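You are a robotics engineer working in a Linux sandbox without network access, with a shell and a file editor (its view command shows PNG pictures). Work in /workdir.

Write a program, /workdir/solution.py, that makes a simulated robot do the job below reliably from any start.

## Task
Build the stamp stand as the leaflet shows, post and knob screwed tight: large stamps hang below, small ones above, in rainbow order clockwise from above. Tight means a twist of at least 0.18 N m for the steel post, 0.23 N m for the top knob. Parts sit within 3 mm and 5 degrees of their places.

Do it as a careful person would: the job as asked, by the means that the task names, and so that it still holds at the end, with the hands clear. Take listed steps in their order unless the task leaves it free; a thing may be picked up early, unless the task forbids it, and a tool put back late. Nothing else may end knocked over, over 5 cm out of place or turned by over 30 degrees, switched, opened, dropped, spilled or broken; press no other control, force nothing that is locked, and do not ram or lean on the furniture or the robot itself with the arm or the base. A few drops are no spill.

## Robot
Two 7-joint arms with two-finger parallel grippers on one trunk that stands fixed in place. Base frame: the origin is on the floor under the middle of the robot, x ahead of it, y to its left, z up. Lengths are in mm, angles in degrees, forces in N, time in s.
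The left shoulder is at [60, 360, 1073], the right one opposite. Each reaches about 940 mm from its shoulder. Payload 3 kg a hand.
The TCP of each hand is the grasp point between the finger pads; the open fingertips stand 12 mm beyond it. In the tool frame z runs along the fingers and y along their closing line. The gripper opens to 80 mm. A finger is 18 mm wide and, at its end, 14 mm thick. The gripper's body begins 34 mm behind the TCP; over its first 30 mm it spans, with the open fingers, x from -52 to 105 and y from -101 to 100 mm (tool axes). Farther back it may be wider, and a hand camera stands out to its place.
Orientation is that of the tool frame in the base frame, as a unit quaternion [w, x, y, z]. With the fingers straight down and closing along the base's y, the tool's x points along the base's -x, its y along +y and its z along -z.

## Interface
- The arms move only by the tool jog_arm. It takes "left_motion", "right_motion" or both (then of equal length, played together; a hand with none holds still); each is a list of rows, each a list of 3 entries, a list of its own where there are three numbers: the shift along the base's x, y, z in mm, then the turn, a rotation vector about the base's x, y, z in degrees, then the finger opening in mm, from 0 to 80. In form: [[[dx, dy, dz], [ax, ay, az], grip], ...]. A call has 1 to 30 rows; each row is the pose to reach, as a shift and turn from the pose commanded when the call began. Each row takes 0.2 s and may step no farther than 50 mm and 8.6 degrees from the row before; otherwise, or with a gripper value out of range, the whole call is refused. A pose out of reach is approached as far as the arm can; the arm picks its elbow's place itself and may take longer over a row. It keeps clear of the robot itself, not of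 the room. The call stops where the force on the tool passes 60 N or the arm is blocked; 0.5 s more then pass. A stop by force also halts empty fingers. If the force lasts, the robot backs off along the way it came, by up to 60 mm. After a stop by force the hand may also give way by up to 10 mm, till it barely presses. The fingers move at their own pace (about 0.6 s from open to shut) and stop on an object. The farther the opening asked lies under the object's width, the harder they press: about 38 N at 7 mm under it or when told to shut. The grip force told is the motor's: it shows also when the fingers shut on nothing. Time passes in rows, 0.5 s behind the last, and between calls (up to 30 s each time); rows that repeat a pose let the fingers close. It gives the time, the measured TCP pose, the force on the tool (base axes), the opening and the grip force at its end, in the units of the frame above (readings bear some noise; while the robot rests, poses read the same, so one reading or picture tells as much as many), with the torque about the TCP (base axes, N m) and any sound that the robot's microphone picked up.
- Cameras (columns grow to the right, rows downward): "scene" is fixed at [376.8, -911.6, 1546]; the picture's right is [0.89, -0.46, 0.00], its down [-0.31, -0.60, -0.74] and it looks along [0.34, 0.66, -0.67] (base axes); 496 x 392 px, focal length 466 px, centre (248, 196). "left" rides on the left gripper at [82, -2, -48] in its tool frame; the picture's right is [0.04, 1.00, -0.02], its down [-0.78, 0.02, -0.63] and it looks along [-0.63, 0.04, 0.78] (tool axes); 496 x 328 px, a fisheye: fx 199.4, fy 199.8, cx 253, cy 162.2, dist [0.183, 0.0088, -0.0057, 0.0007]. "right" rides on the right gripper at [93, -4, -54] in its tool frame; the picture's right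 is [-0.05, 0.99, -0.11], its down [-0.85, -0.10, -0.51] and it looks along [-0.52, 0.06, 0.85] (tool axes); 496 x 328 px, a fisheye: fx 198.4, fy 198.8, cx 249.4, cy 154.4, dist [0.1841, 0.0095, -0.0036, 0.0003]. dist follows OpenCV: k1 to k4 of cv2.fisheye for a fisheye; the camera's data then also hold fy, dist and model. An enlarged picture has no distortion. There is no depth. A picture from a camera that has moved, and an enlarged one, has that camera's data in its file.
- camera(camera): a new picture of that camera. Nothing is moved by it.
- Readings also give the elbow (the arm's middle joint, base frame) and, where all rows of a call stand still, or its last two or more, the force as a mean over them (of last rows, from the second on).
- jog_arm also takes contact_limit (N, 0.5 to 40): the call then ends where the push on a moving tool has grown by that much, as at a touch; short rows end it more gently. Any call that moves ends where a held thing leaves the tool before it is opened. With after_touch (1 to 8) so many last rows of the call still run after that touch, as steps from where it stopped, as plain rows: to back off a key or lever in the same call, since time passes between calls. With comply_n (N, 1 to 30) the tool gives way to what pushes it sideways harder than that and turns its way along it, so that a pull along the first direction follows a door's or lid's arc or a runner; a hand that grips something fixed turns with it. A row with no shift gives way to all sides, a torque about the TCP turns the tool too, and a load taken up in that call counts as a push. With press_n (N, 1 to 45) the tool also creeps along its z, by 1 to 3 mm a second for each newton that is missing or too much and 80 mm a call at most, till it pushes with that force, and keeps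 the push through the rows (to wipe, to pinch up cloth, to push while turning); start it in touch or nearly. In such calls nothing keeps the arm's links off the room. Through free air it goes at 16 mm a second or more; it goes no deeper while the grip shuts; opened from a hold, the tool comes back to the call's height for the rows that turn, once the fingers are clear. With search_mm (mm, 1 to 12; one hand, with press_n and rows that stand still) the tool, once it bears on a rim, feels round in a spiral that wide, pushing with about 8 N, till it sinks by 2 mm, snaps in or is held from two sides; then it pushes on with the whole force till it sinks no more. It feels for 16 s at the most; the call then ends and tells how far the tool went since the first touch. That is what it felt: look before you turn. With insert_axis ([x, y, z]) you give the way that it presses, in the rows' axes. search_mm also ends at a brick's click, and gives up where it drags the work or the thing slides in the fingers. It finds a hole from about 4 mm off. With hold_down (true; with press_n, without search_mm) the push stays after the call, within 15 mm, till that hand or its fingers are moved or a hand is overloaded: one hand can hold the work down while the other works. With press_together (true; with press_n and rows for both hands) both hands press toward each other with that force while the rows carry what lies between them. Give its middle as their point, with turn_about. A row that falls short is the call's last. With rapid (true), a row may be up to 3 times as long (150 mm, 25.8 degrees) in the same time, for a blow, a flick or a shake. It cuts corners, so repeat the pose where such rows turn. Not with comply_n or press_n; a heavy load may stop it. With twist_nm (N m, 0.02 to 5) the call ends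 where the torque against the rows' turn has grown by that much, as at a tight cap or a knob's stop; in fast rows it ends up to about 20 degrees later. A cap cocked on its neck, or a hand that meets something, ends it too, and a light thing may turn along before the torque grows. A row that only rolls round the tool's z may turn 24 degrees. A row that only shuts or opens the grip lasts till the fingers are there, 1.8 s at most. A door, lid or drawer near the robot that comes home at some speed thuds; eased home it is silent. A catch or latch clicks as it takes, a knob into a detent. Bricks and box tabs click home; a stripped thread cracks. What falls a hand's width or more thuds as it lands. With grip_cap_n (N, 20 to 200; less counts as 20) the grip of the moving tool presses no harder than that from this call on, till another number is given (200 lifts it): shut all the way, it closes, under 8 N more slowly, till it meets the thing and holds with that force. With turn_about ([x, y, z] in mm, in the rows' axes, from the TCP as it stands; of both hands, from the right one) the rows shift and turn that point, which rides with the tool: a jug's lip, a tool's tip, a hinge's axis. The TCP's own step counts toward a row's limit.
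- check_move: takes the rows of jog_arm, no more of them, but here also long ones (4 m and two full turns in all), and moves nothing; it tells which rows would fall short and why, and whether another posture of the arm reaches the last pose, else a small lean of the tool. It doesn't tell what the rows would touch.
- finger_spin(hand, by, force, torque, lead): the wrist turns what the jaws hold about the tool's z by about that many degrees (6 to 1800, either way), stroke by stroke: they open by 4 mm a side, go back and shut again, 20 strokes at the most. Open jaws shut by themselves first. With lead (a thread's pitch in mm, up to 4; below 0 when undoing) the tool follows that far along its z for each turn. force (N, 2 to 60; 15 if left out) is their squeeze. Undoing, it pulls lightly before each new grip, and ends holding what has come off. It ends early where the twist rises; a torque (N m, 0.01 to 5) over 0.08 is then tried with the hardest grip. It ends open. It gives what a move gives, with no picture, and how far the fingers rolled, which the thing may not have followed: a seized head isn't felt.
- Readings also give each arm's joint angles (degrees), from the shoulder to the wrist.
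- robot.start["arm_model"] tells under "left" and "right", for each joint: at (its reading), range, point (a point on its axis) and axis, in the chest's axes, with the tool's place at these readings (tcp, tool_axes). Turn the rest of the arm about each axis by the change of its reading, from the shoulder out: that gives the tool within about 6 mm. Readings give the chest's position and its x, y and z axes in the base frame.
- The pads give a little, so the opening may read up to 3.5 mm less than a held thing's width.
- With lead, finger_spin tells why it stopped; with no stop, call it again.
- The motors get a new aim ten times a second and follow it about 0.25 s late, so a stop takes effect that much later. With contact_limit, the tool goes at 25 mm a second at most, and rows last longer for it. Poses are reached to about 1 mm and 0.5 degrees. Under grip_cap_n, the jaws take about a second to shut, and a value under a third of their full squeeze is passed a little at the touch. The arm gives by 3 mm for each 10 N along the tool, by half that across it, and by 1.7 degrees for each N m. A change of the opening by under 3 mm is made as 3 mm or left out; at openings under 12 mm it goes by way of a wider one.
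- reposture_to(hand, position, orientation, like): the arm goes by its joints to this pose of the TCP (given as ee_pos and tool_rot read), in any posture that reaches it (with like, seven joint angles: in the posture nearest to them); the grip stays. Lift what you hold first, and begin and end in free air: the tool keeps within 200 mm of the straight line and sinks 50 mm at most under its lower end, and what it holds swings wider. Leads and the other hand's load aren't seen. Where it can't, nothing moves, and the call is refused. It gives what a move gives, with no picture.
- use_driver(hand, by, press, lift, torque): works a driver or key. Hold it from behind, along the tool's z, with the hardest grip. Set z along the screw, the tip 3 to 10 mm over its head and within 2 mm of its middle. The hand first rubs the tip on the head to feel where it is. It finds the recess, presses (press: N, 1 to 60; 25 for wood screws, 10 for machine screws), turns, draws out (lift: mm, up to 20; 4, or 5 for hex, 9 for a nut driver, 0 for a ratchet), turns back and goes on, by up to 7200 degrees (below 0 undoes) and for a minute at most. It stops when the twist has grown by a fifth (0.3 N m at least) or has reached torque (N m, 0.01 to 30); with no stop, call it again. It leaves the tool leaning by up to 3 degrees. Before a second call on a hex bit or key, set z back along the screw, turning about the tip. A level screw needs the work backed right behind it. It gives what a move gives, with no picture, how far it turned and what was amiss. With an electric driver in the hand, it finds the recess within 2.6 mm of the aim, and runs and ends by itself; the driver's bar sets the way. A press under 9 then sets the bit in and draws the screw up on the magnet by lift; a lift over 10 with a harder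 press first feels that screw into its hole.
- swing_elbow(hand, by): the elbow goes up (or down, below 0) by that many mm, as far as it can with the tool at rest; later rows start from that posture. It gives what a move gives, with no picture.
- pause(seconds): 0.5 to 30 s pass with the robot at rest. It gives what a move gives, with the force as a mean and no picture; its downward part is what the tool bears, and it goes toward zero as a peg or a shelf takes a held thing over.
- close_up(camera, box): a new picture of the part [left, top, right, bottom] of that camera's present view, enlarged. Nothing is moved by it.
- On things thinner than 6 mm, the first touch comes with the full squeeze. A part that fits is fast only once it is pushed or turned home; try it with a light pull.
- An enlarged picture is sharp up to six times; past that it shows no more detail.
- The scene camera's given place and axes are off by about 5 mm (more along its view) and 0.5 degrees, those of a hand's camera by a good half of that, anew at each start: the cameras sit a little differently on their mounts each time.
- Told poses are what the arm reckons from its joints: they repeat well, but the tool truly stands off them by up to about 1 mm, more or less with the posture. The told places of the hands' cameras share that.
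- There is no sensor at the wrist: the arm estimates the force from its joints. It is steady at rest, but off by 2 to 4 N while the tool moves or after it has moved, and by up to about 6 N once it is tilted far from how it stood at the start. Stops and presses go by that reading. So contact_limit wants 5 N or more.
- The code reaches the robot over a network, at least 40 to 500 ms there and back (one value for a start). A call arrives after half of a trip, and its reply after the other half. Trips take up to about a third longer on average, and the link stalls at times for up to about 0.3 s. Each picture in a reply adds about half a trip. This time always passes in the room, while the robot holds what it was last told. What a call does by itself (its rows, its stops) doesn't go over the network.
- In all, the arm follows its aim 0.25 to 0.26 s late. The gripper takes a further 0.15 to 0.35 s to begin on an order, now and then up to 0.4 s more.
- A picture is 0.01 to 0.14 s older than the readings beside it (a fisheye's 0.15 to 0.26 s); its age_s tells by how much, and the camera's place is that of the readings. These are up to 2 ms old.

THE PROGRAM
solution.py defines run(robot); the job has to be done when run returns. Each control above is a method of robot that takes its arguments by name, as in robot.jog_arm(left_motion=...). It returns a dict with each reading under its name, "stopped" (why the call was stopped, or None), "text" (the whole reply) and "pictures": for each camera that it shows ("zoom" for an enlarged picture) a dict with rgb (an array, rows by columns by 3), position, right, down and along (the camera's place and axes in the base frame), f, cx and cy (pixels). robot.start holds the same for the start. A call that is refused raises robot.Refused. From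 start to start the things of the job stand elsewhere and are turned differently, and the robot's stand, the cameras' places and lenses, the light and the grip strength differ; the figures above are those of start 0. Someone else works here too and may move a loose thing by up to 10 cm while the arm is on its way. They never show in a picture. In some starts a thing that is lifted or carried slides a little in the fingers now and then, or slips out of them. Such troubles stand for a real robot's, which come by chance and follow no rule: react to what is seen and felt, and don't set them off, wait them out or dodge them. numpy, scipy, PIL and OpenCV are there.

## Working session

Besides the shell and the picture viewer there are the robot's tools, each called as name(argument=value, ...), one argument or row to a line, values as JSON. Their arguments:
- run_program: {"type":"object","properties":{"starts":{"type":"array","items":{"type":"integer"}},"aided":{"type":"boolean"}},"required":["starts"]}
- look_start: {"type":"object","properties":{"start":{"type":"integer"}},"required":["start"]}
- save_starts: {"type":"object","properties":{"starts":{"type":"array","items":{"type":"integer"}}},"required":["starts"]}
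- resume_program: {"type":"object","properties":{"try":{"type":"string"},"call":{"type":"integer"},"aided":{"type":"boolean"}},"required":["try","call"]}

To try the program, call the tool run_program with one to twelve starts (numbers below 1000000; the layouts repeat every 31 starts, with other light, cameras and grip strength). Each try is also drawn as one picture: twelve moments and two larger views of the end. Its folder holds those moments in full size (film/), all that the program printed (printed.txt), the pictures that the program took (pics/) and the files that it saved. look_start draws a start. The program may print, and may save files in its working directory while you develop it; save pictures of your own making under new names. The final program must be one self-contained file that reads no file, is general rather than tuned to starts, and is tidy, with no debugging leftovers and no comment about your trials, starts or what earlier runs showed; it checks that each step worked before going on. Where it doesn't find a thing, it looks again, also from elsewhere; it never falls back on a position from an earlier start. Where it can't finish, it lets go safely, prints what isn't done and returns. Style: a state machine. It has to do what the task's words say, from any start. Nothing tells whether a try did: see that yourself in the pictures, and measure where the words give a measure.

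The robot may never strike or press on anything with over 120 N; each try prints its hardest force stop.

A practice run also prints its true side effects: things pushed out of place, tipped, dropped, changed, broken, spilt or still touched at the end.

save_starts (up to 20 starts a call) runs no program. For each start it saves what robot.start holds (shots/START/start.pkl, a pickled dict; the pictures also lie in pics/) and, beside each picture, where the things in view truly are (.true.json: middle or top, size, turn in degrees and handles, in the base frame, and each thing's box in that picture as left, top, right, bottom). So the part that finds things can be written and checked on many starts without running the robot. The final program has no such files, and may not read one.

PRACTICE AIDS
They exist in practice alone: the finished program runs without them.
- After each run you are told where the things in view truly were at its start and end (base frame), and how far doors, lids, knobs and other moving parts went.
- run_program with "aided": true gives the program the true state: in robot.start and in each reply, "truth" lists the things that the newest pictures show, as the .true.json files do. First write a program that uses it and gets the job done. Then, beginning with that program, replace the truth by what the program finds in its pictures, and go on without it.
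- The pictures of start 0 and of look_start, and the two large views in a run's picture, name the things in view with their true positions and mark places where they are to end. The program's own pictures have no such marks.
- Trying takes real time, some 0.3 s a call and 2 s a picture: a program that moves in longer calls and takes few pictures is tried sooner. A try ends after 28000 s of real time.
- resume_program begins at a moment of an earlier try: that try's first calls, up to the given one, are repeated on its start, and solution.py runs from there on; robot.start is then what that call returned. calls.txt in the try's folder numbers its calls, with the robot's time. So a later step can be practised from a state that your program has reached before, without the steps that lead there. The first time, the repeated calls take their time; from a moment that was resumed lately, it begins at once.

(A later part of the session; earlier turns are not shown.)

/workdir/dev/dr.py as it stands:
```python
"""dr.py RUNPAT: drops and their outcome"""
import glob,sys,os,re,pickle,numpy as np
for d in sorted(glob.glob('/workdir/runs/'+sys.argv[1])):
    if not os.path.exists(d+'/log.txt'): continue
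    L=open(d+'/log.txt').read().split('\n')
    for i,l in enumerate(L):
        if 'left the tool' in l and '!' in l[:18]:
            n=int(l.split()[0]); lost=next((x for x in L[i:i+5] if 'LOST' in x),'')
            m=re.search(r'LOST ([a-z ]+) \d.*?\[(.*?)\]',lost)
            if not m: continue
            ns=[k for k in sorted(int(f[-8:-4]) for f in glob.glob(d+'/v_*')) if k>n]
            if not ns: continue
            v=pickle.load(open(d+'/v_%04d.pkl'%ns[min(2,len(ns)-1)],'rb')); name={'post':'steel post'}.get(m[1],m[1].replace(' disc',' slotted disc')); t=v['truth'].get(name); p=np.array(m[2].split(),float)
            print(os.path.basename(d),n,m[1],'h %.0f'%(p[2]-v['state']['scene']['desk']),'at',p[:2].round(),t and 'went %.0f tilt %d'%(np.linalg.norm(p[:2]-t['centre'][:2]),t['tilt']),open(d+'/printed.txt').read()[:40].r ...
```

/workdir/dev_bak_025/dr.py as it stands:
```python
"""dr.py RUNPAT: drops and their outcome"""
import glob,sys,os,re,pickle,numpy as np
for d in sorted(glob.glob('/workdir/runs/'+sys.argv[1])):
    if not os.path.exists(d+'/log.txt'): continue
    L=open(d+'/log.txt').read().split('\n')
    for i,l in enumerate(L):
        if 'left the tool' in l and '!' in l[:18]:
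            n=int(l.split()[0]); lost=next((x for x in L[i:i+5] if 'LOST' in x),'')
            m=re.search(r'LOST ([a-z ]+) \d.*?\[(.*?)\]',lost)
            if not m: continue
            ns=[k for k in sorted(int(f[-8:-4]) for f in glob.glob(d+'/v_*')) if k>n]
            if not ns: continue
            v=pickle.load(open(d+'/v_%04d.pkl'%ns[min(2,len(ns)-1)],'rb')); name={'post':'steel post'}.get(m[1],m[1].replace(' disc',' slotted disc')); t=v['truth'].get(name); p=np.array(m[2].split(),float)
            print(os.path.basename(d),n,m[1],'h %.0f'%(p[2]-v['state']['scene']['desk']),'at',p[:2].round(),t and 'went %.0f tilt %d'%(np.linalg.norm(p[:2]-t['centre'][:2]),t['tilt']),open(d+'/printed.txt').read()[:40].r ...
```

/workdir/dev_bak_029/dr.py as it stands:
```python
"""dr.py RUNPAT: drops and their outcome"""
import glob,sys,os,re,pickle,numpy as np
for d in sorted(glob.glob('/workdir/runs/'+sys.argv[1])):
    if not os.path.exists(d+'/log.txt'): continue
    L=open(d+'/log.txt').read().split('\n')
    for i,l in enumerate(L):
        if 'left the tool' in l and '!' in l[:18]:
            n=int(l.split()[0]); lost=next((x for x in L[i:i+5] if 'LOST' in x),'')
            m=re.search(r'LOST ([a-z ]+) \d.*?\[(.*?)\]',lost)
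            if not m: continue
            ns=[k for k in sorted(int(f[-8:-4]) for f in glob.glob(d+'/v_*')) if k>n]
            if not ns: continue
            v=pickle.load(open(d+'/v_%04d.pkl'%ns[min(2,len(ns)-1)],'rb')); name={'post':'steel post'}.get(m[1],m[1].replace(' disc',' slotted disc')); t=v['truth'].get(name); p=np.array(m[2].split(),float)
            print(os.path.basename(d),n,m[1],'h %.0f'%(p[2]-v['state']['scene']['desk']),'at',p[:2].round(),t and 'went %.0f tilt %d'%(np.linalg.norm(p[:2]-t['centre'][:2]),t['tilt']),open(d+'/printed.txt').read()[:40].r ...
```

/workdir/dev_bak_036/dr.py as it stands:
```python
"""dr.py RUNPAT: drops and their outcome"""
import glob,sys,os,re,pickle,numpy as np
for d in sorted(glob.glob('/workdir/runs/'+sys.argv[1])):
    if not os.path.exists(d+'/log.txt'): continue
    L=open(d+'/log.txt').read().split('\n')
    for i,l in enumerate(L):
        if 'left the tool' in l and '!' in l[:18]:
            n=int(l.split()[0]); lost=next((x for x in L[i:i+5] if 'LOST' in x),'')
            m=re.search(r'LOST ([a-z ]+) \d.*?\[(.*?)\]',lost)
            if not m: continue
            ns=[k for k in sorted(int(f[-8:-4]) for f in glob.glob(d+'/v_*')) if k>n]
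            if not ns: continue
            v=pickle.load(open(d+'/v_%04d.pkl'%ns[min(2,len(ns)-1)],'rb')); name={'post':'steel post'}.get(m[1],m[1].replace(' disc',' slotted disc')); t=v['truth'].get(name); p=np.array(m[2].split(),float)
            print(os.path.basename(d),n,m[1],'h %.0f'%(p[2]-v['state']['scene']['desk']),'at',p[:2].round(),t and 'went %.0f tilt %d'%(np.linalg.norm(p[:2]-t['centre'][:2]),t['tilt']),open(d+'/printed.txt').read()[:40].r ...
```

run_program(
  starts=[165,166,167,168,169,170,186,187,188,189,190,191],
  aided=true,
)

```text
start 165: the program ran to its end; ended at 1336 s after 793 calls; force stops 0; side effects: none; picture: runs/037_start165/film.png
truly, at the start (base frame, mm): stamp stand foot middle [794.0, 122.0, 799.0], turned -79.0 degrees; large slotted disc middle [678.0, 359.0, 753.0], turned -94.0 degrees; large red stamp middle [711.0, -38.0, 781.0], turned 63.0 degrees; large orange stamp middle [944.0, -219.0, 781.0], turned 151.0 degrees; large yellow stamp middle [630.0, -233.0, 781.0], turned 31.0 degrees; large green stamp middle [693.0, 71.0, 781.0], turned 168.0 degrees; large blue stamp middle [805.0, -89.0, 781.0], turned -16.0 degrees; large purple stamp middle [817.0, 1.0, 781.0], turned -101.0 degrees; small slotted disc middle [753.0, -280.0, 753.0], turned -169.0 degrees; small red stamp middle [853.0, -290.0, 781.0], turned -161.0 degrees; small orange stamp middle [747.0, -146.0, 781.0], turned 80.0 degrees; small yellow stamp middle [619.0, -24.0, 781.0], turned 52.0 degrees; small green stamp middle [610.0, 209.0, 781.0], turned -122.0 degrees; small blue stamp middle [614.0, 68.0, 781.0], turned 172.0 degrees; small purple stamp middle [824.0, -148.0, 781.0], turned -128.0 degrees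; steel post middle [817.0, 349.0, 811.0], turned 115.0 degrees
truly, at the end (base frame, mm): stamp stand foot middle [795.0, 118.0, 799.0], turned -140.0 degrees; large slotted disc middle [794.0, 118.0, 833.0], turned 172.0 degrees; large red stamp middle [787.0, 58.0, 816.0], turned 134.0 degrees; large orange stamp middle [739.0, 94.0, 816.0], turned 167.0 degrees; large yellow stamp middle [746.0, 153.0, 816.0], turned -3.0 degrees; large green stamp middle [801.0, 177.0, 816.0], turned 97.0 degrees; large blue stamp middle [850.0, 142.0, 816.0], turned -148.0 degrees; large purple stamp middle [842.0, 83.0, 816.0], turned -8.0 degrees; small slotted disc middle [795.0, 119.0, 928.0], turned 53.0 degrees; small red stamp middle [789.0, 72.0, 911.0], turned -105.0 degrees; small orange stamp middle [752.0, 101.0, 911.0], turned 162.0 degrees; small yellow stamp middle [759.0, 147.0, 911.0], turned 26.0 degrees; small green stamp middle [800.0, 164.0, 911.0], turned 177.0 degrees; small blue stamp middle [839.0, 138.0, 911.0], turned -130.0 degrees; small purple stamp middle [833.0, 91.0, 911.0], turned -9.0 degrees; steel post middle [795.0, 118.0, 894.0], turned -162.0 degrees
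The stamp stand is built.

start 166: the program ran to its end; ended at 1266 s after 688 calls; force stops 0; side effects: none; picture: runs/037_start166/film.png
truly, at the start (base frame, mm): stamp stand foot middle [722.0, -105.0, 814.0], turned -85.0 degrees; large slotted disc middle [607.0, 98.0, 767.0], turned -29.0 degrees; large red stamp middle [748.0, -450.0, 795.0], turned 110.0 degrees; large orange stamp middle [638.0, -233.0, 795.0], turned -158.0 degrees; large yellow stamp middle [778.0, -255.0, 795.0], turned 10.0 degrees; large green stamp middle [887.0, -382.0, 795.0], turned -112.0 degrees; large blue stamp middle [786.0, -341.0, 795.0], turned 125.0 degrees; large purple stamp middle [626.0, -338.0, 795.0], turned 124.0 degrees; small slotted disc middle [831.0, -556.0, 767.0], turned -14.0 degrees; small red stamp middle [843.0, -197.0, 795.0], turned 116.0 degrees; small orange stamp middle [692.0, -293.0, 795.0], turned 142.0 degrees; small yellow stamp middle [734.0, -368.0, 795.0], turned -6.0 degrees; small green stamp middle [951.0, -400.0, 795.0], turned 125.0 degrees; small blue stamp middle [854.0, -235.0, 795.0], turned 14.0 degrees; small purple stamp middle [599.0, -103.0, 795.0], turned 169.0 degrees; steel post middle [760.0, 188.0, 826.0], turned -169.0 degrees
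truly, at the end (base frame, mm): stamp stand foot middle [713.0, -121.0, 814.0], turned 37.0 degrees; large slotted disc middle [713.0, -121.0, 850.0], turned 65.0 degrees; large red stamp middle [707.0, -59.0, 832.0], turned -21.0 degrees; large orange stamp middle [763.0, -85.0, 832.0], turned 70.0 degrees; large yellow stamp middle [769.0, -146.0, 831.0], turned 71.0 degrees; large green stamp middle [719.0, -182.0, 831.0], turned -16.0 degrees; large blue stamp middle [663.0, -157.0, 832.0], turned -151.0 degrees; large purple stamp middle [657.0, -95.0, 832.0], turned 88.0 degrees; small slotted disc middle [713.0, -121.0, 948.0], turned -56.0 degrees; small red stamp middle [708.0, -74.0, 930.0], turned 129.0 degrees; small orange stamp middle [752.0, -94.0, 930.0], turned -1.0 degrees; small yellow stamp middle [757.0, -142.0, 930.0], turned -43.0 degrees; small green stamp middle [717.0, -168.0, 930.0], turned -140.0 degrees; small blue stamp middle [672.0, -149.0, 930.0], turned 3.0 degrees; small purple stamp middle [668.0, -100.0, 930.0], turned 122.0 degrees; steel post middle [713.0, -121.0, 913.0], turned 6.0 degrees
The stamp stand is built.

start 167: the program ran to its end; ended at 1017 s after 583 calls; force stops 0; side effects: none; picture: runs/037_start167/film.png
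truly, at the start (base frame, mm): stamp stand foot middle [559.0, -168.0, 804.0], turned 166.0 degrees; large slotted disc middle [479.0, 46.0, 759.0], turned -72.0 degrees; large red stamp middle [550.0, -309.0, 785.0], turned -54.0 degrees; large orange stamp middle [630.0, -414.0, 785.0], turned 77.0 degrees; large yellow stamp middle [626.0, -322.0, 785.0], turned 29.0 degrees; large green stamp middle [445.0, -373.0, 785.0], turned 79.0 degrees; large blue stamp middle [426.0, -126.0, 785.0], turned 60.0 degrees; large purple stamp middle [724.0, -440.0, 785.0], turned 11.0 degrees; small slotted disc middle [700.0, -639.0, 759.0], turned -52.0 degrees; small red stamp middle [425.0, -209.0, 785.0], turned 175.0 degrees; small orange stamp middle [432.0, -298.0, 785.0], turned -10.0 degrees; small yellow stamp middle [519.0, -535.0, 785.0], turned -171.0 degrees; small green stamp middle [442.0, -252.0, 785.0], turned 90.0 degrees; small blue stamp middle [544.0, -445.0, 785.0], turned -171.0 degrees; small purple stamp middle [547.0, -377.0, 785.0], turned -124.0 degrees; steel post middle [608.0, 57.0, 815.0], turned 56.0 degrees
truly, at the end (base frame, mm): stamp stand foot middle [558.0, -169.0, 804.0], turned 93.0 degrees; large slotted disc middle [558.0, -169.0, 837.0], turned -158.0 degrees; large red stamp middle [617.0, -178.0, 820.0], turned 10.0 degrees; large orange stamp middle [580.0, -224.0, 820.0], turned 93.0 degrees; large yellow stamp middle [521.0, -215.0, 820.0], turned -3.0 degrees; large green stamp middle [500.0, -161.0, 820.0], turned 58.0 degrees; large blue stamp middle [538.0, -115.0, 820.0], turned 51.0 degrees; large purple stamp middle [595.0, -124.0, 820.0], turned 86.0 degrees; small slotted disc middle [558.0, -170.0, 931.0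], turned 21.0 degrees; small red stamp middle [605.0, -177.0, 914.0], turned -38.0 degrees; small orange stamp middle [576.0, -213.0, 914.0], turned 52.0 degrees; small yellow stamp middle [530.0, -206.0, 914.0], turned -107.0 degrees; small green stamp middle [514.0, -163.0, 914.0], turned -3.0 degrees; small blue stamp middle [542.0, -127.0, 914.0], turned -83.0 degrees; small purple stamp middle [587.0, -133.0, 914.0], turned -109.0 degrees; steel post middle [558.0, -169.0, 898.0], turned 105.0 degrees
The stamp stand is built.

start 168: the program ran to its end; ended at 1320 s after 644 calls; force stops 0; side effects: none; picture: runs/037_start168/film.png
truly, at the start (base frame, mm): stamp stand foot middle [649.0, -198.0, 793.0], turned -74.0 degrees; large slotted disc middle [559.0, 39.0, 750.0], turned -73.0 degrees; large red stamp middle [539.0, -161.0, 776.0], turned -142.0 degrees; large orange stamp middle [601.0, -456.0, 776.0], turned 1.0 degrees; large yellow stamp middle [512.0, -551.0, 776.0], turned -70.0 degrees; large green stamp middle [542.0, -368.0, 776.0], turned 34.0 degrees; large blue stamp middle [684.0, -433.0, 776.0], turned -91.0 degrees; large purple stamp middle [791.0, -500.0, 776.0], turned -23.0 degrees; small slotted disc middle [676.0, -667.0, 750.0], turned 130.0 degrees; small red stamp middle [492.0, -419.0, 776.0], turned 46.0 degrees; small orange stamp middle [585.0, -536.0, 776.0], turned 162.0 degrees; small yellow stamp middle [662.0, -349.0, 776.0], turned -29.0 degrees; small green stamp middle [477.0, -232.0, 776.0], turned 80.0 degrees; small blue stamp middle [653.0, -526.0, 776.0], turned 77.0 degrees; small purple stamp middle [705.0, -302.0, 776.0], turned -73.0 degrees; steel post middle [695.0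, 48.0, 804.0], turned 148.0 degrees
truly, at the end (base frame, mm): stamp stand foot middle [648.0, -197.0, 793.0], turned -132.0 degrees; large slotted disc middle [649.0, -197.0, 825.0], turned -164.0 degrees; large red stamp middle [664.0, -253.0, 809.0], turned -168.0 degrees; large orange stamp middle [609.0, -238.0, 809.0], turned 46.0 degrees; large yellow stamp middle [594.0, -184.0, 809.0], turned -73.0 degrees; large green stamp middle [632.0, -143.0, 809.0], turned -40.0 degrees; large blue stamp middle [689.0, -158.0, 809.0], turned -154.0 degrees; large purple stamp middle [703.0, -212.0, 809.0], turned -2.0 degrees; small slotted disc middle [648.0, -197.0, 916.0], turned -165.0 degrees; small red stamp middle [661.0, -241.0, 899.0], turned 177.0 degrees; small orange stamp middle [618.0, -228.0, 899.0], turned -140.0 degrees; small yellow stamp middle [606.0, -186.0, 899.0], turned -104.0 degrees; small green stamp middle [638.0, -155.0, 899.0], turned -8.0 degrees; small blue stamp middle [681.0, -165.0, 899.0], turned 122.0 degrees; small purple stamp middle [691.0, -208.0, 899.0], turned 19.0 degrees; steel post middle [648.0, -197.0, 884.0], turned 83.0 degrees
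The stamp stand is built.

start 169: the program ran to its end; ended at 1246 s after 648 calls; force stops 0; side effects: none; picture: runs/037_start169/film.png
truly, at the start (base frame, mm): stamp stand foot middle [635.0, -51.0, 803.0], turned -67.0 degrees; large slotted disc middle [469.0, 134.0, 758.0], turned 179.0 degrees; large red stamp middle [542.0, -259.0, 785.0], turned -81.0 degrees; large orange stamp middle [848.0, -293.0, 785.0], turned 2.0 degrees; large yellow stamp middle [674.0, -191.0, 785.0], turned -176.0 degrees; large green stamp middle [562.0, -318.0, 785.0], turned -90.0 degrees; large blue stamp middle [466.0, -151.0, 785.0], turned -63.0 degrees; large purple stamp middle [689.0, -321.0, 785.0], turned -122.0 degrees; small slotted disc middle [694.0, -481.0, 758.0], turned -66.0 degrees; small red stamp middle [743.0, -272.0, 785.0], turned -85.0 degrees; small orange stamp middle [594.0, -488.0, 785.0], turned 104.0 degrees; small yellow stamp middle [617.0, -349.0, 785.0], turned 103.0 degrees; small green stamp middle [932.0, -327.0, 785.0], turned 110.0 degrees; small blue stamp middle [517.0, -378.0, 785.0], turned -130.0 degrees; small purple stamp middle [535.0, -195.0, 785.0], turned 26.0 degrees; steel post middle [591.0, 168.0, 815.0], turned -6.0 degrees
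truly, at the end (base frame, mm): stamp stand foot middle [636.0, -52.0, 803.0], turned 110.0 degrees; large slotted disc middle [636.0, -52.0, 837.0], turned -22.0 degrees; large red stamp middle [599.0, -7.0, 819.0], turned -143.0 degrees; large orange stamp middle [657.0, 4.0, 819.0], turned 132.0 degrees; large yellow stamp middle [694.0, -42.0, 819.0], turned -46.0 degrees; large green stamp middle [674.0, -98.0, 819.0], turned 28.0 degrees; large blue stamp middle [615.0, -108.0, 819.0], turned 115.0 degrees; large purple stamp middle [576.0, -61.0, 819.0], turned -102.0 degrees; small slotted disc middle [636.0, -51.0, 931.0], turned -21.0 degrees; small red stamp middle [607.0, -15.0, 914.0], turned 19.0 degrees; small orange stamp middle [652.0, -8.0, 914.0], turned 150.0 degrees; small yellow stamp middle [683.0, -44.0, 914.0], turned -69.0 degrees; small green stamp middle [666.0, -88.0, 914.0], turned -169.0 degrees; small blue stamp middle [619.0, -95.0, 914.0], turned -36.0 degrees; small purple stamp middle [590.0, -57.0, 914.0], turned 24.0 degrees; steel post middle [636.0, -52.0, 897.0], turned -6.0 degrees
The stamp stand is built.

start 170: the program ran to its end; ended at 775 s after 455 calls; force stops 20, the hardest at 214 N; side effects: stamp large red on the floor; picture: runs/037_start170/film.png
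truly, at the start (base frame, mm): stamp stand foot middle [709.0, -42.0, 805.0], turned -82.0 degrees; large slotted disc middle [608.0, 174.0, 758.0], turned -86.0 degrees; large red stamp middle [707.0, -377.0, 786.0], turned -55.0 degrees; large orange stamp middle [641.0, -297.0, 786.0], turned -95.0 degrees; large yellow stamp middle [593.0, -52.0, 786.0], turned -129.0 degrees; large green stamp middle [834.0, -306.0, 786.0], turned -102.0 degrees; large blue stamp middle [801.0, -220.0, 786.0], turned -96.0 degrees; large purple stamp middle [746.0, -224.0, 786.0], turned -95.0 degrees; small slotted disc middle [819.0, -507.0, 758.0], turned 30.0 degrees; small red stamp middle [881.0, -255.0, 786.0], turned -64.0 degrees; small orange stamp middle [612.0, -99.0, 786.0], turned -25.0 degrees; small yellow stamp middle [625.0, -184.0, 786.0], turned -175.0 degrees; small green stamp middle [582.0, 18.0, 786.0], turned 125.0 degrees; small blue stamp middle [725.0, -149.0, 786.0], turned 152.0 degrees; small purple stamp middle [719.0, -312.0, 786.0], turned 104.0 degrees; steel post middle [747.0, 177.0, 817.0], turned 147.0 degrees
truly, at the end (base frame, mm): stamp stand foot middle [620.0, 18.0, 805.0], turned -149.0 degrees; large slotted disc middle [621.0, 19.0, 839.0], turned -172.0 degrees; large red stamp middle [297.0, -139.0, 15.0], turned 68.0 degrees; large orange stamp middle [641.0, -297.0, 786.0], turned -95.0 degrees; large yellow stamp middle [577.0, -57.0, 786.0], turned -112.0 degrees; large green stamp middle [611.0, 80.0, 822.0], turned -171.0 degrees; large blue stamp middle [668.0, 58.0, 822.0], turned 157.0 degrees; large purple stamp middle [746.0, -224.0, 786.0], turned -95.0 degrees; small slotted disc middle [819.0, -507.0,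 758.0], turned 30.0 degrees; small red stamp middle [881.0, -255.0, 786.0], turned -64.0 degrees; small orange stamp middle [612.0, -99.0, 786.0], turned -25.0 degrees; small yellow stamp middle [625.0, -184.0, 786.0], turned -175.0 degrees; small green stamp middle [543.0, 32.0, 786.0], turned 150.0 degrees; small blue stamp middle [725.0, -149.0, 786.0], turned 152.0 degrees; small purple stamp middle [719.0, -312.0, 786.0], turned 104.0 degrees; steel post middle [620.0, 18.0, 902.0], turned -60.0 degrees
Giving up: the right arm met something on its way.
Not done: the small disc isn't on the stand; the large orange stamp isn't on the stand; the large purple stamp isn't on the stand; the small yellow stamp isn't on the stand; the small orange stamp isn't on the stand; the small red stamp isn't on the stand; the small purple stamp isn't on the stand; the knob isn't on the stand; the large yellow stamp isn't on the stand; the small green stamp isn't on the stand; the small blue stamp isn't on the stand; the large red stamp isn't on the stand.

start 186: the program ran to its end; ended at 1102 s after 669 calls; force stops 0; side effects: none; picture: runs/037_start186/film.png
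truly, at the start (base frame, mm): stamp stand foot middle [663.0, -42.0, 806.0], turned -103.0 degrees; large slotted disc middle [552.0, 104.0, 761.0], turned -56.0 degrees; large red stamp middle [522.0, -48.0, 787.0], turned -106.0 degrees; large orange stamp middle [764.0, -323.0, 787.0], turned -53.0 degrees; large yellow stamp middle [678.0, -327.0, 787.0], turned 82.0 degrees; large green stamp middle [587.0, -311.0, 787.0], turned 92.0 degrees; large blue stamp middle [911.0, -285.0, 787.0], turned -138.0 degrees; large purple stamp middle [689.0, -191.0, 787.0], turned 121.0 degrees; small slotted disc middle [772.0, -550.0, 761.0], turned 142.0 degrees; small red stamp middle [721.0, -406.0, 787.0], turned 118.0 degrees; small orange stamp middle [696.0, -245.0, 787.0], turned 12.0 degrees; small yellow stamp middle [577.0, -195.0, 787.0], turned -62.0 degrees; small green stamp middle [633.0, -233.0, 787.0], turned -23.0 degrees; small blue stamp middle [598.0, -448.0, 787.0], turned 61.0 degrees; small purple stamp middle [676.0, -435.0, 787.0], turned -94.0 degrees; steel post middle [682.0, 143.0, 817.0], turned 39.0 degrees
truly, at the end (base frame, mm): stamp stand foot middle [670.0, -42.0, 806.0], turned 73.0 degrees; large slotted disc middle [670.0, -42.0, 839.0], turned 115.0 degrees; large red stamp middle [622.0, -9.0, 822.0], turned 136.0 degrees; large orange stamp middle [674.0, 18.0, 822.0], turned -160.0 degrees; large yellow stamp middle [724.0, -17.0, 822.0], turned -96.0 degrees; large green stamp middle [718.0, -76.0, 822.0], turned -122.0 degrees; large blue stamp middle [664.0, -100.0, 822.0], turned -27.0 degrees; large purple stamp middle [616.0, -67.0, 822.0], turned 85.0 degrees; small slotted disc middle [669.0, -41.0, 932.0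], turned 175.0 degrees; small red stamp middle [631.0, -14.0, 915.0], turned 71.0 degrees; small orange stamp middle [673.0, 4.0, 915.0], turned 72.0 degrees; small yellow stamp middle [711.0, -21.0, 915.0], turned -12.0 degrees; small green stamp middle [707.0, -67.0, 915.0], turned 123.0 degrees; small blue stamp middle [666.0, -88.0, 915.0], turned 170.0 degrees; small purple stamp middle [627.0, -60.0, 915.0], turned -56.0 degrees; steel post middle [670.0, -42.0, 899.0], turned -59.0 degrees
The stamp stand is built.

start 187: the program ran to its end; ended at 1344 s after 789 calls; force stops 0; side effects: none; picture: runs/037_start187/film.png
truly, at the start (base frame, mm): stamp stand foot middle [610.0, -168.0, 798.0], turned -122.0 degrees; large slotted disc middle [517.0, 55.0, 749.0], turned -77.0 degrees; large red stamp middle [480.0, -417.0, 778.0], turned 72.0 degrees; large orange stamp middle [771.0, -421.0, 778.0], turned -112.0 degrees; large yellow stamp middle [467.0, -234.0, 778.0], turned 45.0 degrees; large green stamp middle [787.0, -512.0, 778.0], turned 14.0 degrees; large blue stamp middle [669.0, -384.0, 778.0], turned -89.0 degrees; large purple stamp middle [602.0, -305.0, 778.0], turned -128.0 degrees; small slotted disc middle [535.0, -589.0, 749.0], turned -159.0 degrees; small red stamp middle [707.0, -571.0, 778.0], turned 144.0 degrees; small orange stamp middle [436.0, -68.0, 778.0], turned -120.0 degrees; small yellow stamp middle [618.0, -443.0, 778.0], turned 119.0 degrees; small green stamp middle [601.0, -389.0, 778.0], turned -156.0 degrees; small blue stamp middle [442.0, -350.0, 778.0], turned 109.0 degrees; small purple stamp middle [512.0, -299.0, 778.0], turned -160.0 degrees; steel post middle [658.0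, 59.0, 810.0], turned -132.0 degrees
truly, at the end (base frame, mm): stamp stand foot middle [609.0, -170.0, 798.0], turned -1.0 degrees; large slotted disc middle [610.0, -170.0, 834.0], turned 27.0 degrees; large red stamp middle [581.0, -113.0, 816.0], turned 20.0 degrees; large orange stamp middle [644.0, -115.0, 816.0], turned -133.0 degrees; large yellow stamp middle [673.0, -173.0, 816.0], turned -160.0 degrees; large green stamp middle [640.0, -227.0, 816.0], turned 144.0 degrees; large blue stamp middle [575.0, -224.0, 816.0], turned -8.0 degrees; large purple stamp middle [545.0, -168.0, 816.0], turned 51.0 degrees; small slotted disc middle [609.0, -170.0, 936.0], turned -153.0 degrees; small red stamp middle [587.0, -126.0, 917.0], turned 106.0 degrees; small orange stamp middle [636.0, -129.0, 917.0], turned 153.0 degrees; small yellow stamp middle [659.0, -172.0, 917.0], turned 92.0 degrees; small green stamp middle [631.0, -214.0, 917.0], turned -151.0 degrees; small blue stamp middle [581.0, -211.0, 917.0], turned 153.0 degrees; small purple stamp middle [559.0, -167.0, 917.0], turned -175.0 degrees; steel post middle [609.0, -170.0, 900.0], turned 4.0 degrees
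The stamp stand is built.

start 188: the program ran to its end; ended at 637 s after 419 calls; force stops 0; side effects: stamp small yellow on the floor; picture: runs/037_start188/film.png
truly, at the start (base frame, mm): stamp stand foot middle [640.0, -47.0, 813.0], turned 119.0 degrees; large slotted disc middle [510.0, 141.0, 764.0], turned -85.0 degrees; large red stamp middle [589.0, -339.0, 793.0], turned 63.0 degrees; large orange stamp middle [626.0, -211.0, 793.0], turned -85.0 degrees; large yellow stamp middle [551.0, -218.0, 793.0], turned -2.0 degrees; large green stamp middle [661.0, -340.0, 793.0], turned 152.0 degrees; large blue stamp middle [763.0, -286.0, 793.0], turned -168.0 degrees; large purple stamp middle [873.0, -277.0, 793.0], turned -120.0 degrees; small slotted disc middle [767.0, -561.0, 764.0], turned 157.0 degrees; small red stamp middle [836.0, -359.0, 793.0], turned 1.0 degrees; small orange stamp middle [555.0, -279.0, 793.0], turned -148.0 degrees; small yellow stamp middle [486.0, -110.0, 793.0], turned -87.0 degrees; small green stamp middle [668.0, -182.0, 793.0], turned -7.0 degrees; small blue stamp middle [551.0, -154.0, 793.0], turned 174.0 degrees; small purple stamp middle [481.0, -27.0, 793.0], turned -89.0 degrees; steel post middle [644.0, 175.0, 825.0], turned 52.0 degrees
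truly, at the end (base frame, mm): stamp stand foot middle [640.0, -49.0, 813.0], turned 29.0 degrees; large slotted disc middle [640.0, -50.0, 849.0], turned 167.0 degrees; large red stamp middle [625.0, -112.0, 830.0], turned 94.0 degrees; large orange stamp middle [508.0, -61.0, 772.0], turned -95.0 degrees; large yellow stamp middle [551.0, -218.0, 793.0], turned -2.0 degrees; large green stamp middle [655.0, 12.0, 830.0], turned 97.0 degrees; large blue stamp middle [565.0, -292.0, 772.0], turned -38.0 degrees; large purple stamp middle [873.0, -277.0, 793.0], turned -120.0 degrees; small slotted disc middle [767.0, -561.0, 764.0], turned 157.0 degrees; small red stamp middle [836.0, -359.0, 793.0], turned 1.0 degrees; small orange stamp middle [555.0, -279.0, 793.0], turned -148.0 degrees; small yellow stamp middle [510.0, -96.0, 18.0], turned -48.0 degrees; small green stamp middle [668.0, -182.0, 793.0], turned -7.0 degrees; small blue stamp middle [551.0, -154.0, 793.0], turned 174.0 degrees; small purple stamp middle [481.0, -26.0, 793.0], turned -89.0 degrees; steel post middle [640.0, -49.0, 915.0], turned 58.0 degrees
Not found: the small yellow stamp.
Not done: the small disc isn't on the stand; the large yellow stamp isn't on the stand; the large purple stamp isn't on the stand; the small orange stamp isn't on the stand; the small red stamp isn't on the stand; the small green stamp isn't on the stand; the small blue stamp isn't on the stand; the small purple stamp isn't on the stand; the knob isn't on the stand; the large blue stamp isn't on the stand; the large orange stamp isn't on the stand; the small yellow stamp isn't on the stand.

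start 189: the program ran to its end; ended at 1186 s after 615 calls; force stops 0; side effects: none; picture: runs/037_start189/film.png
truly, at the start (base frame, mm): stamp stand foot middle [625.0, -116.0, 811.0], turned 8.0 degrees; large slotted disc middle [497.0, 129.0, 761.0], turned -167.0 degrees; large red stamp middle [476.0, -95.0, 791.0], turned 75.0 degrees; large orange stamp middle [537.0, -535.0, 791.0], turned 11.0 degrees; large yellow stamp middle [673.0, -273.0, 791.0], turned -66.0 degrees; large green stamp middle [552.0, -325.0, 791.0], turned 21.0 degrees; large blue stamp middle [500.0, -171.0, 791.0], turned -85.0 degrees; large purple stamp middle [575.0, -242.0, 791.0], turned 147.0 degrees; small slotted disc middle [706.0, -588.0, 761.0], turned -60.0 degrees; small red stamp middle [710.0, -333.0, 791.0], turned 46.0 degrees; small orange stamp middle [638.0, -393.0, 791.0], turned -126.0 degrees; small yellow stamp middle [633.0, -339.0, 791.0], turned 63.0 degrees; small green stamp middle [762.0, -441.0, 791.0], turned 124.0 degrees; small blue stamp middle [520.0, -274.0, 791.0], turned 20.0 degrees; small purple stamp middle [546.0, -435.0, 791.0], turned -118.0 degrees; steel post middle [629.0, 145.0, 824.0], turned -91.0 degrees
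truly, at the end (base frame, mm): stamp stand foot middle [624.0, -118.0, 811.0], turned -113.0 degrees; large slotted disc middle [624.0, -118.0, 848.0], turned 50.0 degrees; large red stamp middle [563.0, -142.0, 829.0], turned 12.0 degrees; large orange stamp middle [573.0, -76.0, 829.0], turned -4.0 degrees; large yellow stamp middle [635.0, -54.0, 829.0], turned 99.0 degrees; large green stamp middle [684.0, -95.0, 829.0], turned -89.0 degrees; large blue stamp middle [674.0, -159.0, 829.0], turned 79.0 degrees; large purple stamp middle [613.0, -182.0, 829.0], turned -168.0 degrees; small slotted disc middle [624.0, -117.0, 952.0], turned -10.0 degrees; small red stamp middle [576.0, -134.0, 933.0], turned 66.0 degrees; small orange stamp middle [584.0, -84.0, 933.0], turned -142.0 degrees; small yellow stamp middle [632.0, -66.0, 933.0], turned 142.0 degrees; small green stamp middle [672.0, -99.0, 933.0], turned 168.0 degrees; small blue stamp middle [664.0, -151.0, 933.0], turned 161.0 degrees; small purple stamp middle [615.0, -167.0, 933.0], turned -13.0 degrees; steel post middle [624.0, -118.0, 915.0], turned -5.0 degrees
The stamp stand is built.

start 190: the program ran to its end; ended at 1581 s after 815 calls; force stops 0; side effects: none; picture: runs/037_start190/film.png
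truly, at the start (base frame, mm): stamp stand foot middle [512.0, -200.0, 806.0], turned -96.0 degrees; large slotted disc middle [404.0, 33.0, 757.0], turned 33.0 degrees; large red stamp middle [436.0, -338.0, 786.0], turned -77.0 degrees; large orange stamp middle [664.0, -464.0, 786.0], turned -28.0 degrees; large yellow stamp middle [362.0, -155.0, 786.0], turned 179.0 degrees; large green stamp middle [376.0, -284.0, 786.0], turned -96.0 degrees; large blue stamp middle [619.0, -524.0, 786.0], turned -95.0 degrees; large purple stamp middle [388.0, -630.0, 786.0], turned -57.0 degrees; small slotted disc middle [553.0, -703.0, 757.0], turned -153.0 degrees; small red stamp middle [508.0, -338.0, 786.0], turned -80.0 degrees; small orange stamp middle [566.0, -84.0, 786.0], turned -3.0 degrees; small yellow stamp middle [389.0, -396.0, 786.0], turned -177.0 degrees; small green stamp middle [477.0, -415.0, 786.0], turned -156.0 degrees; small blue stamp middle [595.0, -308.0, 786.0], turned 137.0 degrees; small purple stamp middle [598.0, -432.0, 786.0], turned -161.0 degrees; steel post middle [566.0, 59.0, 819.0], turned -7.0 degrees
truly, at the end (base frame, mm): stamp stand foot middle [512.0, -201.0, 806.0], turned 153.0 degrees; large slotted disc middle [511.0, -201.0, 843.0], turned -99.0 degrees; large red stamp middle [470.0, -253.0, 824.0], turned -109.0 degrees; large orange stamp middle [446.0, -192.0, 824.0], turned -87.0 degrees; large yellow stamp middle [486.0, -140.0, 824.0], turned 121.0 degrees; large green stamp middle [551.0, -151.0, 824.0], turned 111.0 degrees; large blue stamp middle [576.0, -213.0, 824.0], turned 113.0 degrees; large purple stamp middle [535.0, -264.0, 824.0], turned -136.0 degrees; small slotted disc middle [511.0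, -201.0, 947.0], turned 142.0 degrees; small red stamp middle [479.0, -240.0, 928.0], turned -101.0 degrees; small orange stamp middle [460.0, -194.0, 928.0], turned 61.0 degrees; small yellow stamp middle [491.0, -154.0, 928.0], turned 20.0 degrees; small green stamp middle [543.0, -160.0, 928.0], turned 93.0 degrees; small blue stamp middle [562.0, -208.0, 928.0], turned 120.0 degrees; small purple stamp middle [531.0, -248.0, 928.0], turned 157.0 degrees; steel post middle [512.0, -201.0, 910.0], turned -105.0 degrees
The stamp stand is built.

start 191: the program ran to its end; ended at 1324 s after 743 calls; force stops 0; side effects: none; picture: runs/037_start191/film.png
truly, at the start (base frame, mm): stamp stand foot middle [655.0, -62.0, 817.0], turned 91.0 degrees; large slotted disc middle [602.0, 134.0, 768.0], turned -5.0 degrees; large red stamp middle [664.0, -246.0, 797.0], turned -109.0 degrees; large orange stamp middle [737.0, -310.0, 797.0], turned -85.0 degrees; large yellow stamp middle [898.0, -355.0, 797.0], turned 3.0 degrees; large green stamp middle [838.0, -405.0, 797.0], turned 5.0 degrees; large blue stamp middle [655.0, -355.0, 797.0], turned 97.0 degrees; large purple stamp middle [800.0, -176.0, 797.0], turned -46.0 degrees; small slotted disc middle [780.0, -581.0, 768.0], turned -73.0 degrees; small red stamp middle [822.0, -296.0, 797.0], turned -114.0 degrees; small orange stamp middle [732.0, -434.0, 797.0], turned -175.0 degrees; small yellow stamp middle [677.0, -294.0, 797.0], turned -88.0 degrees; small green stamp middle [800.0, -77.0, 797.0], turned 54.0 degrees; small blue stamp middle [599.0, -237.0, 797.0], turned 132.0 degrees; small purple stamp middle [748.0, -241.0, 797.0], turned 101.0 degrees; steel post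 middle [743.0, 170.0, 829.0], turned 28.0 degrees
truly, at the end (base frame, mm): stamp stand foot middle [663.0, -62.0, 817.0], turned -39.0 degrees; large slotted disc middle [663.0, -62.0, 853.0], turned -149.0 degrees; large red stamp middle [631.0, -118.0, 835.0], turned 179.0 degrees; large orange stamp middle [599.0, -63.0, 835.0], turned -84.0 degrees; large yellow stamp middle [630.0, -6.0, 835.0], turned -67.0 degrees; large green stamp middle [695.0, -4.0, 835.0], turned -78.0 degrees; large blue stamp middle [727.0, -61.0, 835.0], turned -76.0 degrees; large purple stamp middle [697.0, -116.0, 835.0], turned -45.0 degrees; small slotted disc middle [663.0, -61.0, 956.0], turned -29.0 degrees; small red stamp middle [638.0, -105.0, 937.0], turned -53.0 degrees; small orange stamp middle [614.0, -61.0, 937.0], turned -174.0 degrees; small yellow stamp middle [637.0, -16.0, 937.0], turned -17.0 degrees; small green stamp middle [688.0, -17.0, 937.0], turned -89.0 degrees; small blue stamp middle [715.0, -60.0, 937.0], turned 120.0 degrees; small purple stamp middle [688.0, -103.0, 937.0], turned -138.0 degrees; steel post middle [663.0, -62.0, 919.0], turned -79.0 degrees
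The stamp stand is built.
```

```bash
cd /workdir/dev && ./tr '037_*' | cut -c1-700; python3 dr.py '037_*' | cut -c1-220; grep -n 'force on the tool passed\|blocked\|passes\|TROUBLE' ../runs/037_start170/log.txt | head -8 | cut -c1-260
```

```text
== 037_start165  793 1336 END cpu 71
Sdisc isnt where it was: 22 | things have moved near post: 126 | SEARCH post: 128 | post cant be gripped: 156 | ADJUST Lblue: 288 303 | MOVE_STAND Lpurple: 341 | ADJUST Lgreen: 423 423 423 | ADJUST Lyellow: 423 | search_mm: 463 | MOVE_STAND Sgreen: 629 | ADJUST Spurple: 729 729 729 | ADJUST Sblue: 729 | ADJUST Syellow: 746 | ADJUST Sgreen: 761 | ADJUST Sred: 776 | 
== 037_start166  688 1266 END cpu 45
SET_DOWN Sred: 83 | search_mm: 140 420 | ADJUST Lred: 261 | MOVE_STAND Lpurple: 297 | right hand lost its hold: 499 | SEARCH Spurple: 502 | MOVE_STAND Sgreen: 615 | ADJUST Syellow: 670 | 
== 037_start167  583 1017 END cpu 44
search_mm: 95 374 | ADJUST Lgreen: 217 | 
== 037_start168  644 1320 END cpu 47
SET_DOWN Spurple: 82 | search_mm: 137 414 | MOVE_STAND Lorange: 291 313 | ADJUST Sred: 627 | 
== 037_start169  648 1246 END cpu 41
SET_DOWN knob: 83 | search_mm: 140 400 | MOVE_STAND Lpurple: 300 | SET_DOWN Sgreen: 602 | 
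== 037_start170  455 775 END cpu 40
ADJUST Lblue: 196 | ADJUST Lgreen: 232 | SET_DOWN Lred: 261 271 281 291 301 311 321 331 341 351 | TROUBLE Bumpright arm met something on its way: 264 274 284 294 304 314 324 334 344 354 | 
== 037_start186  669 1102 END cpu 48
search_mm: 121 446 | SEARCH Lblue: 283 | ADJUST Lblue: 287 387 | MOVE_STAND Lpurple: 302 | ADJUST Lyellow: 357 | ADJUST Lgreen: 372 | ADJUST Syellow: 640 | 
== 037_start187  789 1344 END cpu 56
SET_DOWN knob: 82 86 | search_mm: 120 517 | right hand lost its hold: 232 666 | SEARCH Lorange: 235 386 415 | MOVE_STAND Lred: 318 | SET_DOWN Lorange: 372 402 | ADJUST Lorange: 444 | SEARCH Sgreen: 669 | MOVE_STAND Sgreen: 715 | ADJUST Sgreen: 760 | 
== 037_start188  419 637 END cpu 57
right hand lost its hold: 199 266 | SEARCH Lblue: 202 | MOVE_STAND Lred: 206 | SEARCH Lorange: 270 | 
== 037_start189  615 1186 END cpu 47
search_mm: 117 389 | ADJUST Lred: 251 | MOVE_STAND Lpurple: 266 | ADJUST Sblue: 598 | 
== 037_start190  815 1580 END cpu 82
search_mm: 106 129 | SEARCH Lyellow: 209 | ADJUST Lblue: 265 395 | ADJUST Lpurple: 301 | things have moved near Lorange: 341 | SEARCH Lorange: 343 | ADJUST Lorange: 368 | Sred didnt slide into its slot: 567 576 606 615 647 | SET_DOWN Sred: 579 618 | SEARCH Sred: 667 | ADJUST Syellow: 692 | MOVE_STAND Sorange: 749 | 
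== 037_start191  743 1324 END cpu 49
SET_DOWN Sgreen: 83 | SET_DOWN knob: 106 | left hand lost its hold: 131 | SEARCH Ldisc: 134 | ADJUST Lgreen: 263 | right hand lost its hold: 309 684 | SEARCH Lblue: 312 | MOVE_STAND Lorange: 379 | ADJUST Lblue: 434 | ADJUST Lred: 449 | SEARCH Sgreen: 687 | ADJUST Sred: 726 | 
037_start166 499 small purple stamp h 37 at [ 599. -104.] went 1 tilt 0 The stamp stand is built. 
037_start187 232 large orange stamp h 93 at [ 681. -304.] went 177 tilt 96 The stamp stand is built. 
037_start187 666 small green stamp h 225 at [ 616. -357.] went 63 tilt 91 The stamp stand is built. 
037_start188 199 large blue stamp h 153 at [ 647. -194.] went 128 tilt 96 Not found: the small yellow stamp. Not d
037_start188 266 large orange stamp h 49 at [563. -74.] went 57 tilt 96 Not found: the small yellow stamp. Not d
037_start191 131 large disc h 40 at [602. 133.] went 1 tilt 0 The stamp stand is built. 
037_start191 309 large blue stamp h 40 at [ 652. -355.] went 3 tilt 0 The stamp stand is built. 
037_start191 684 small green stamp h 39 at [ 706. -180.] went 2 tilt 0 The stamp stand is built. 
247: 263   514     ! r 19 [701.4, 9.0, 891.5] F [-5.6, -0.4, 4.8] Mz 0.05 gap 21.2 56.8 q [ 17  39  15  96 -46  28  66] stopped in row 19 (right hand): the force on the tool passed its limit at 67 N (the readin stops so far: 1, the hardest at 67 N
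249: 264   516   TROUBLE Bump('the right arm met something on its way')
265: 273   530     ! r 11 [624.1, 29.0, 946.3] F [-8.5, -2.2, -0.5] Mz -0.2 gap 21.2 56.9 q [ 44  26  -7 108 -32  34  74] stopped in row 10 (right hand): the force on the tool passed its limit at 86 N (the readin stops so far: 2, the hardest at 86 N
267: 274   531   TROUBLE Bump('the right arm met something on its way')
289: 283   544     ! r 10 [601.0, 6.1, 938.5] F [-3.3, 0.3, 4.0] Mz -0.01 gap 21.2 56.9 q [ 41  20  -7 120 -22  19  46] stopped in row 9 (right hand): the force on the tool passed its limit at 141 N (the readin stops so far: 3, the hardest at 141 N
291: 284   546   TROUBLE Bump('the right arm met something on its way')
309: 293   557     ! r 10 [599.9, 1.0, 937.9] F [-2.4, -2.1, 3.4] Mz 0.03 gap 21.2 56.8 q [ 40  20  -7 120 -22  19  46] stopped in row 9 (right hand): the force on the tool passed its limit at 198 N (the readin stops so far: 4, the hardest at 198 N
311: 294   559   TROUBLE Bump('the right arm met something on its way')
```

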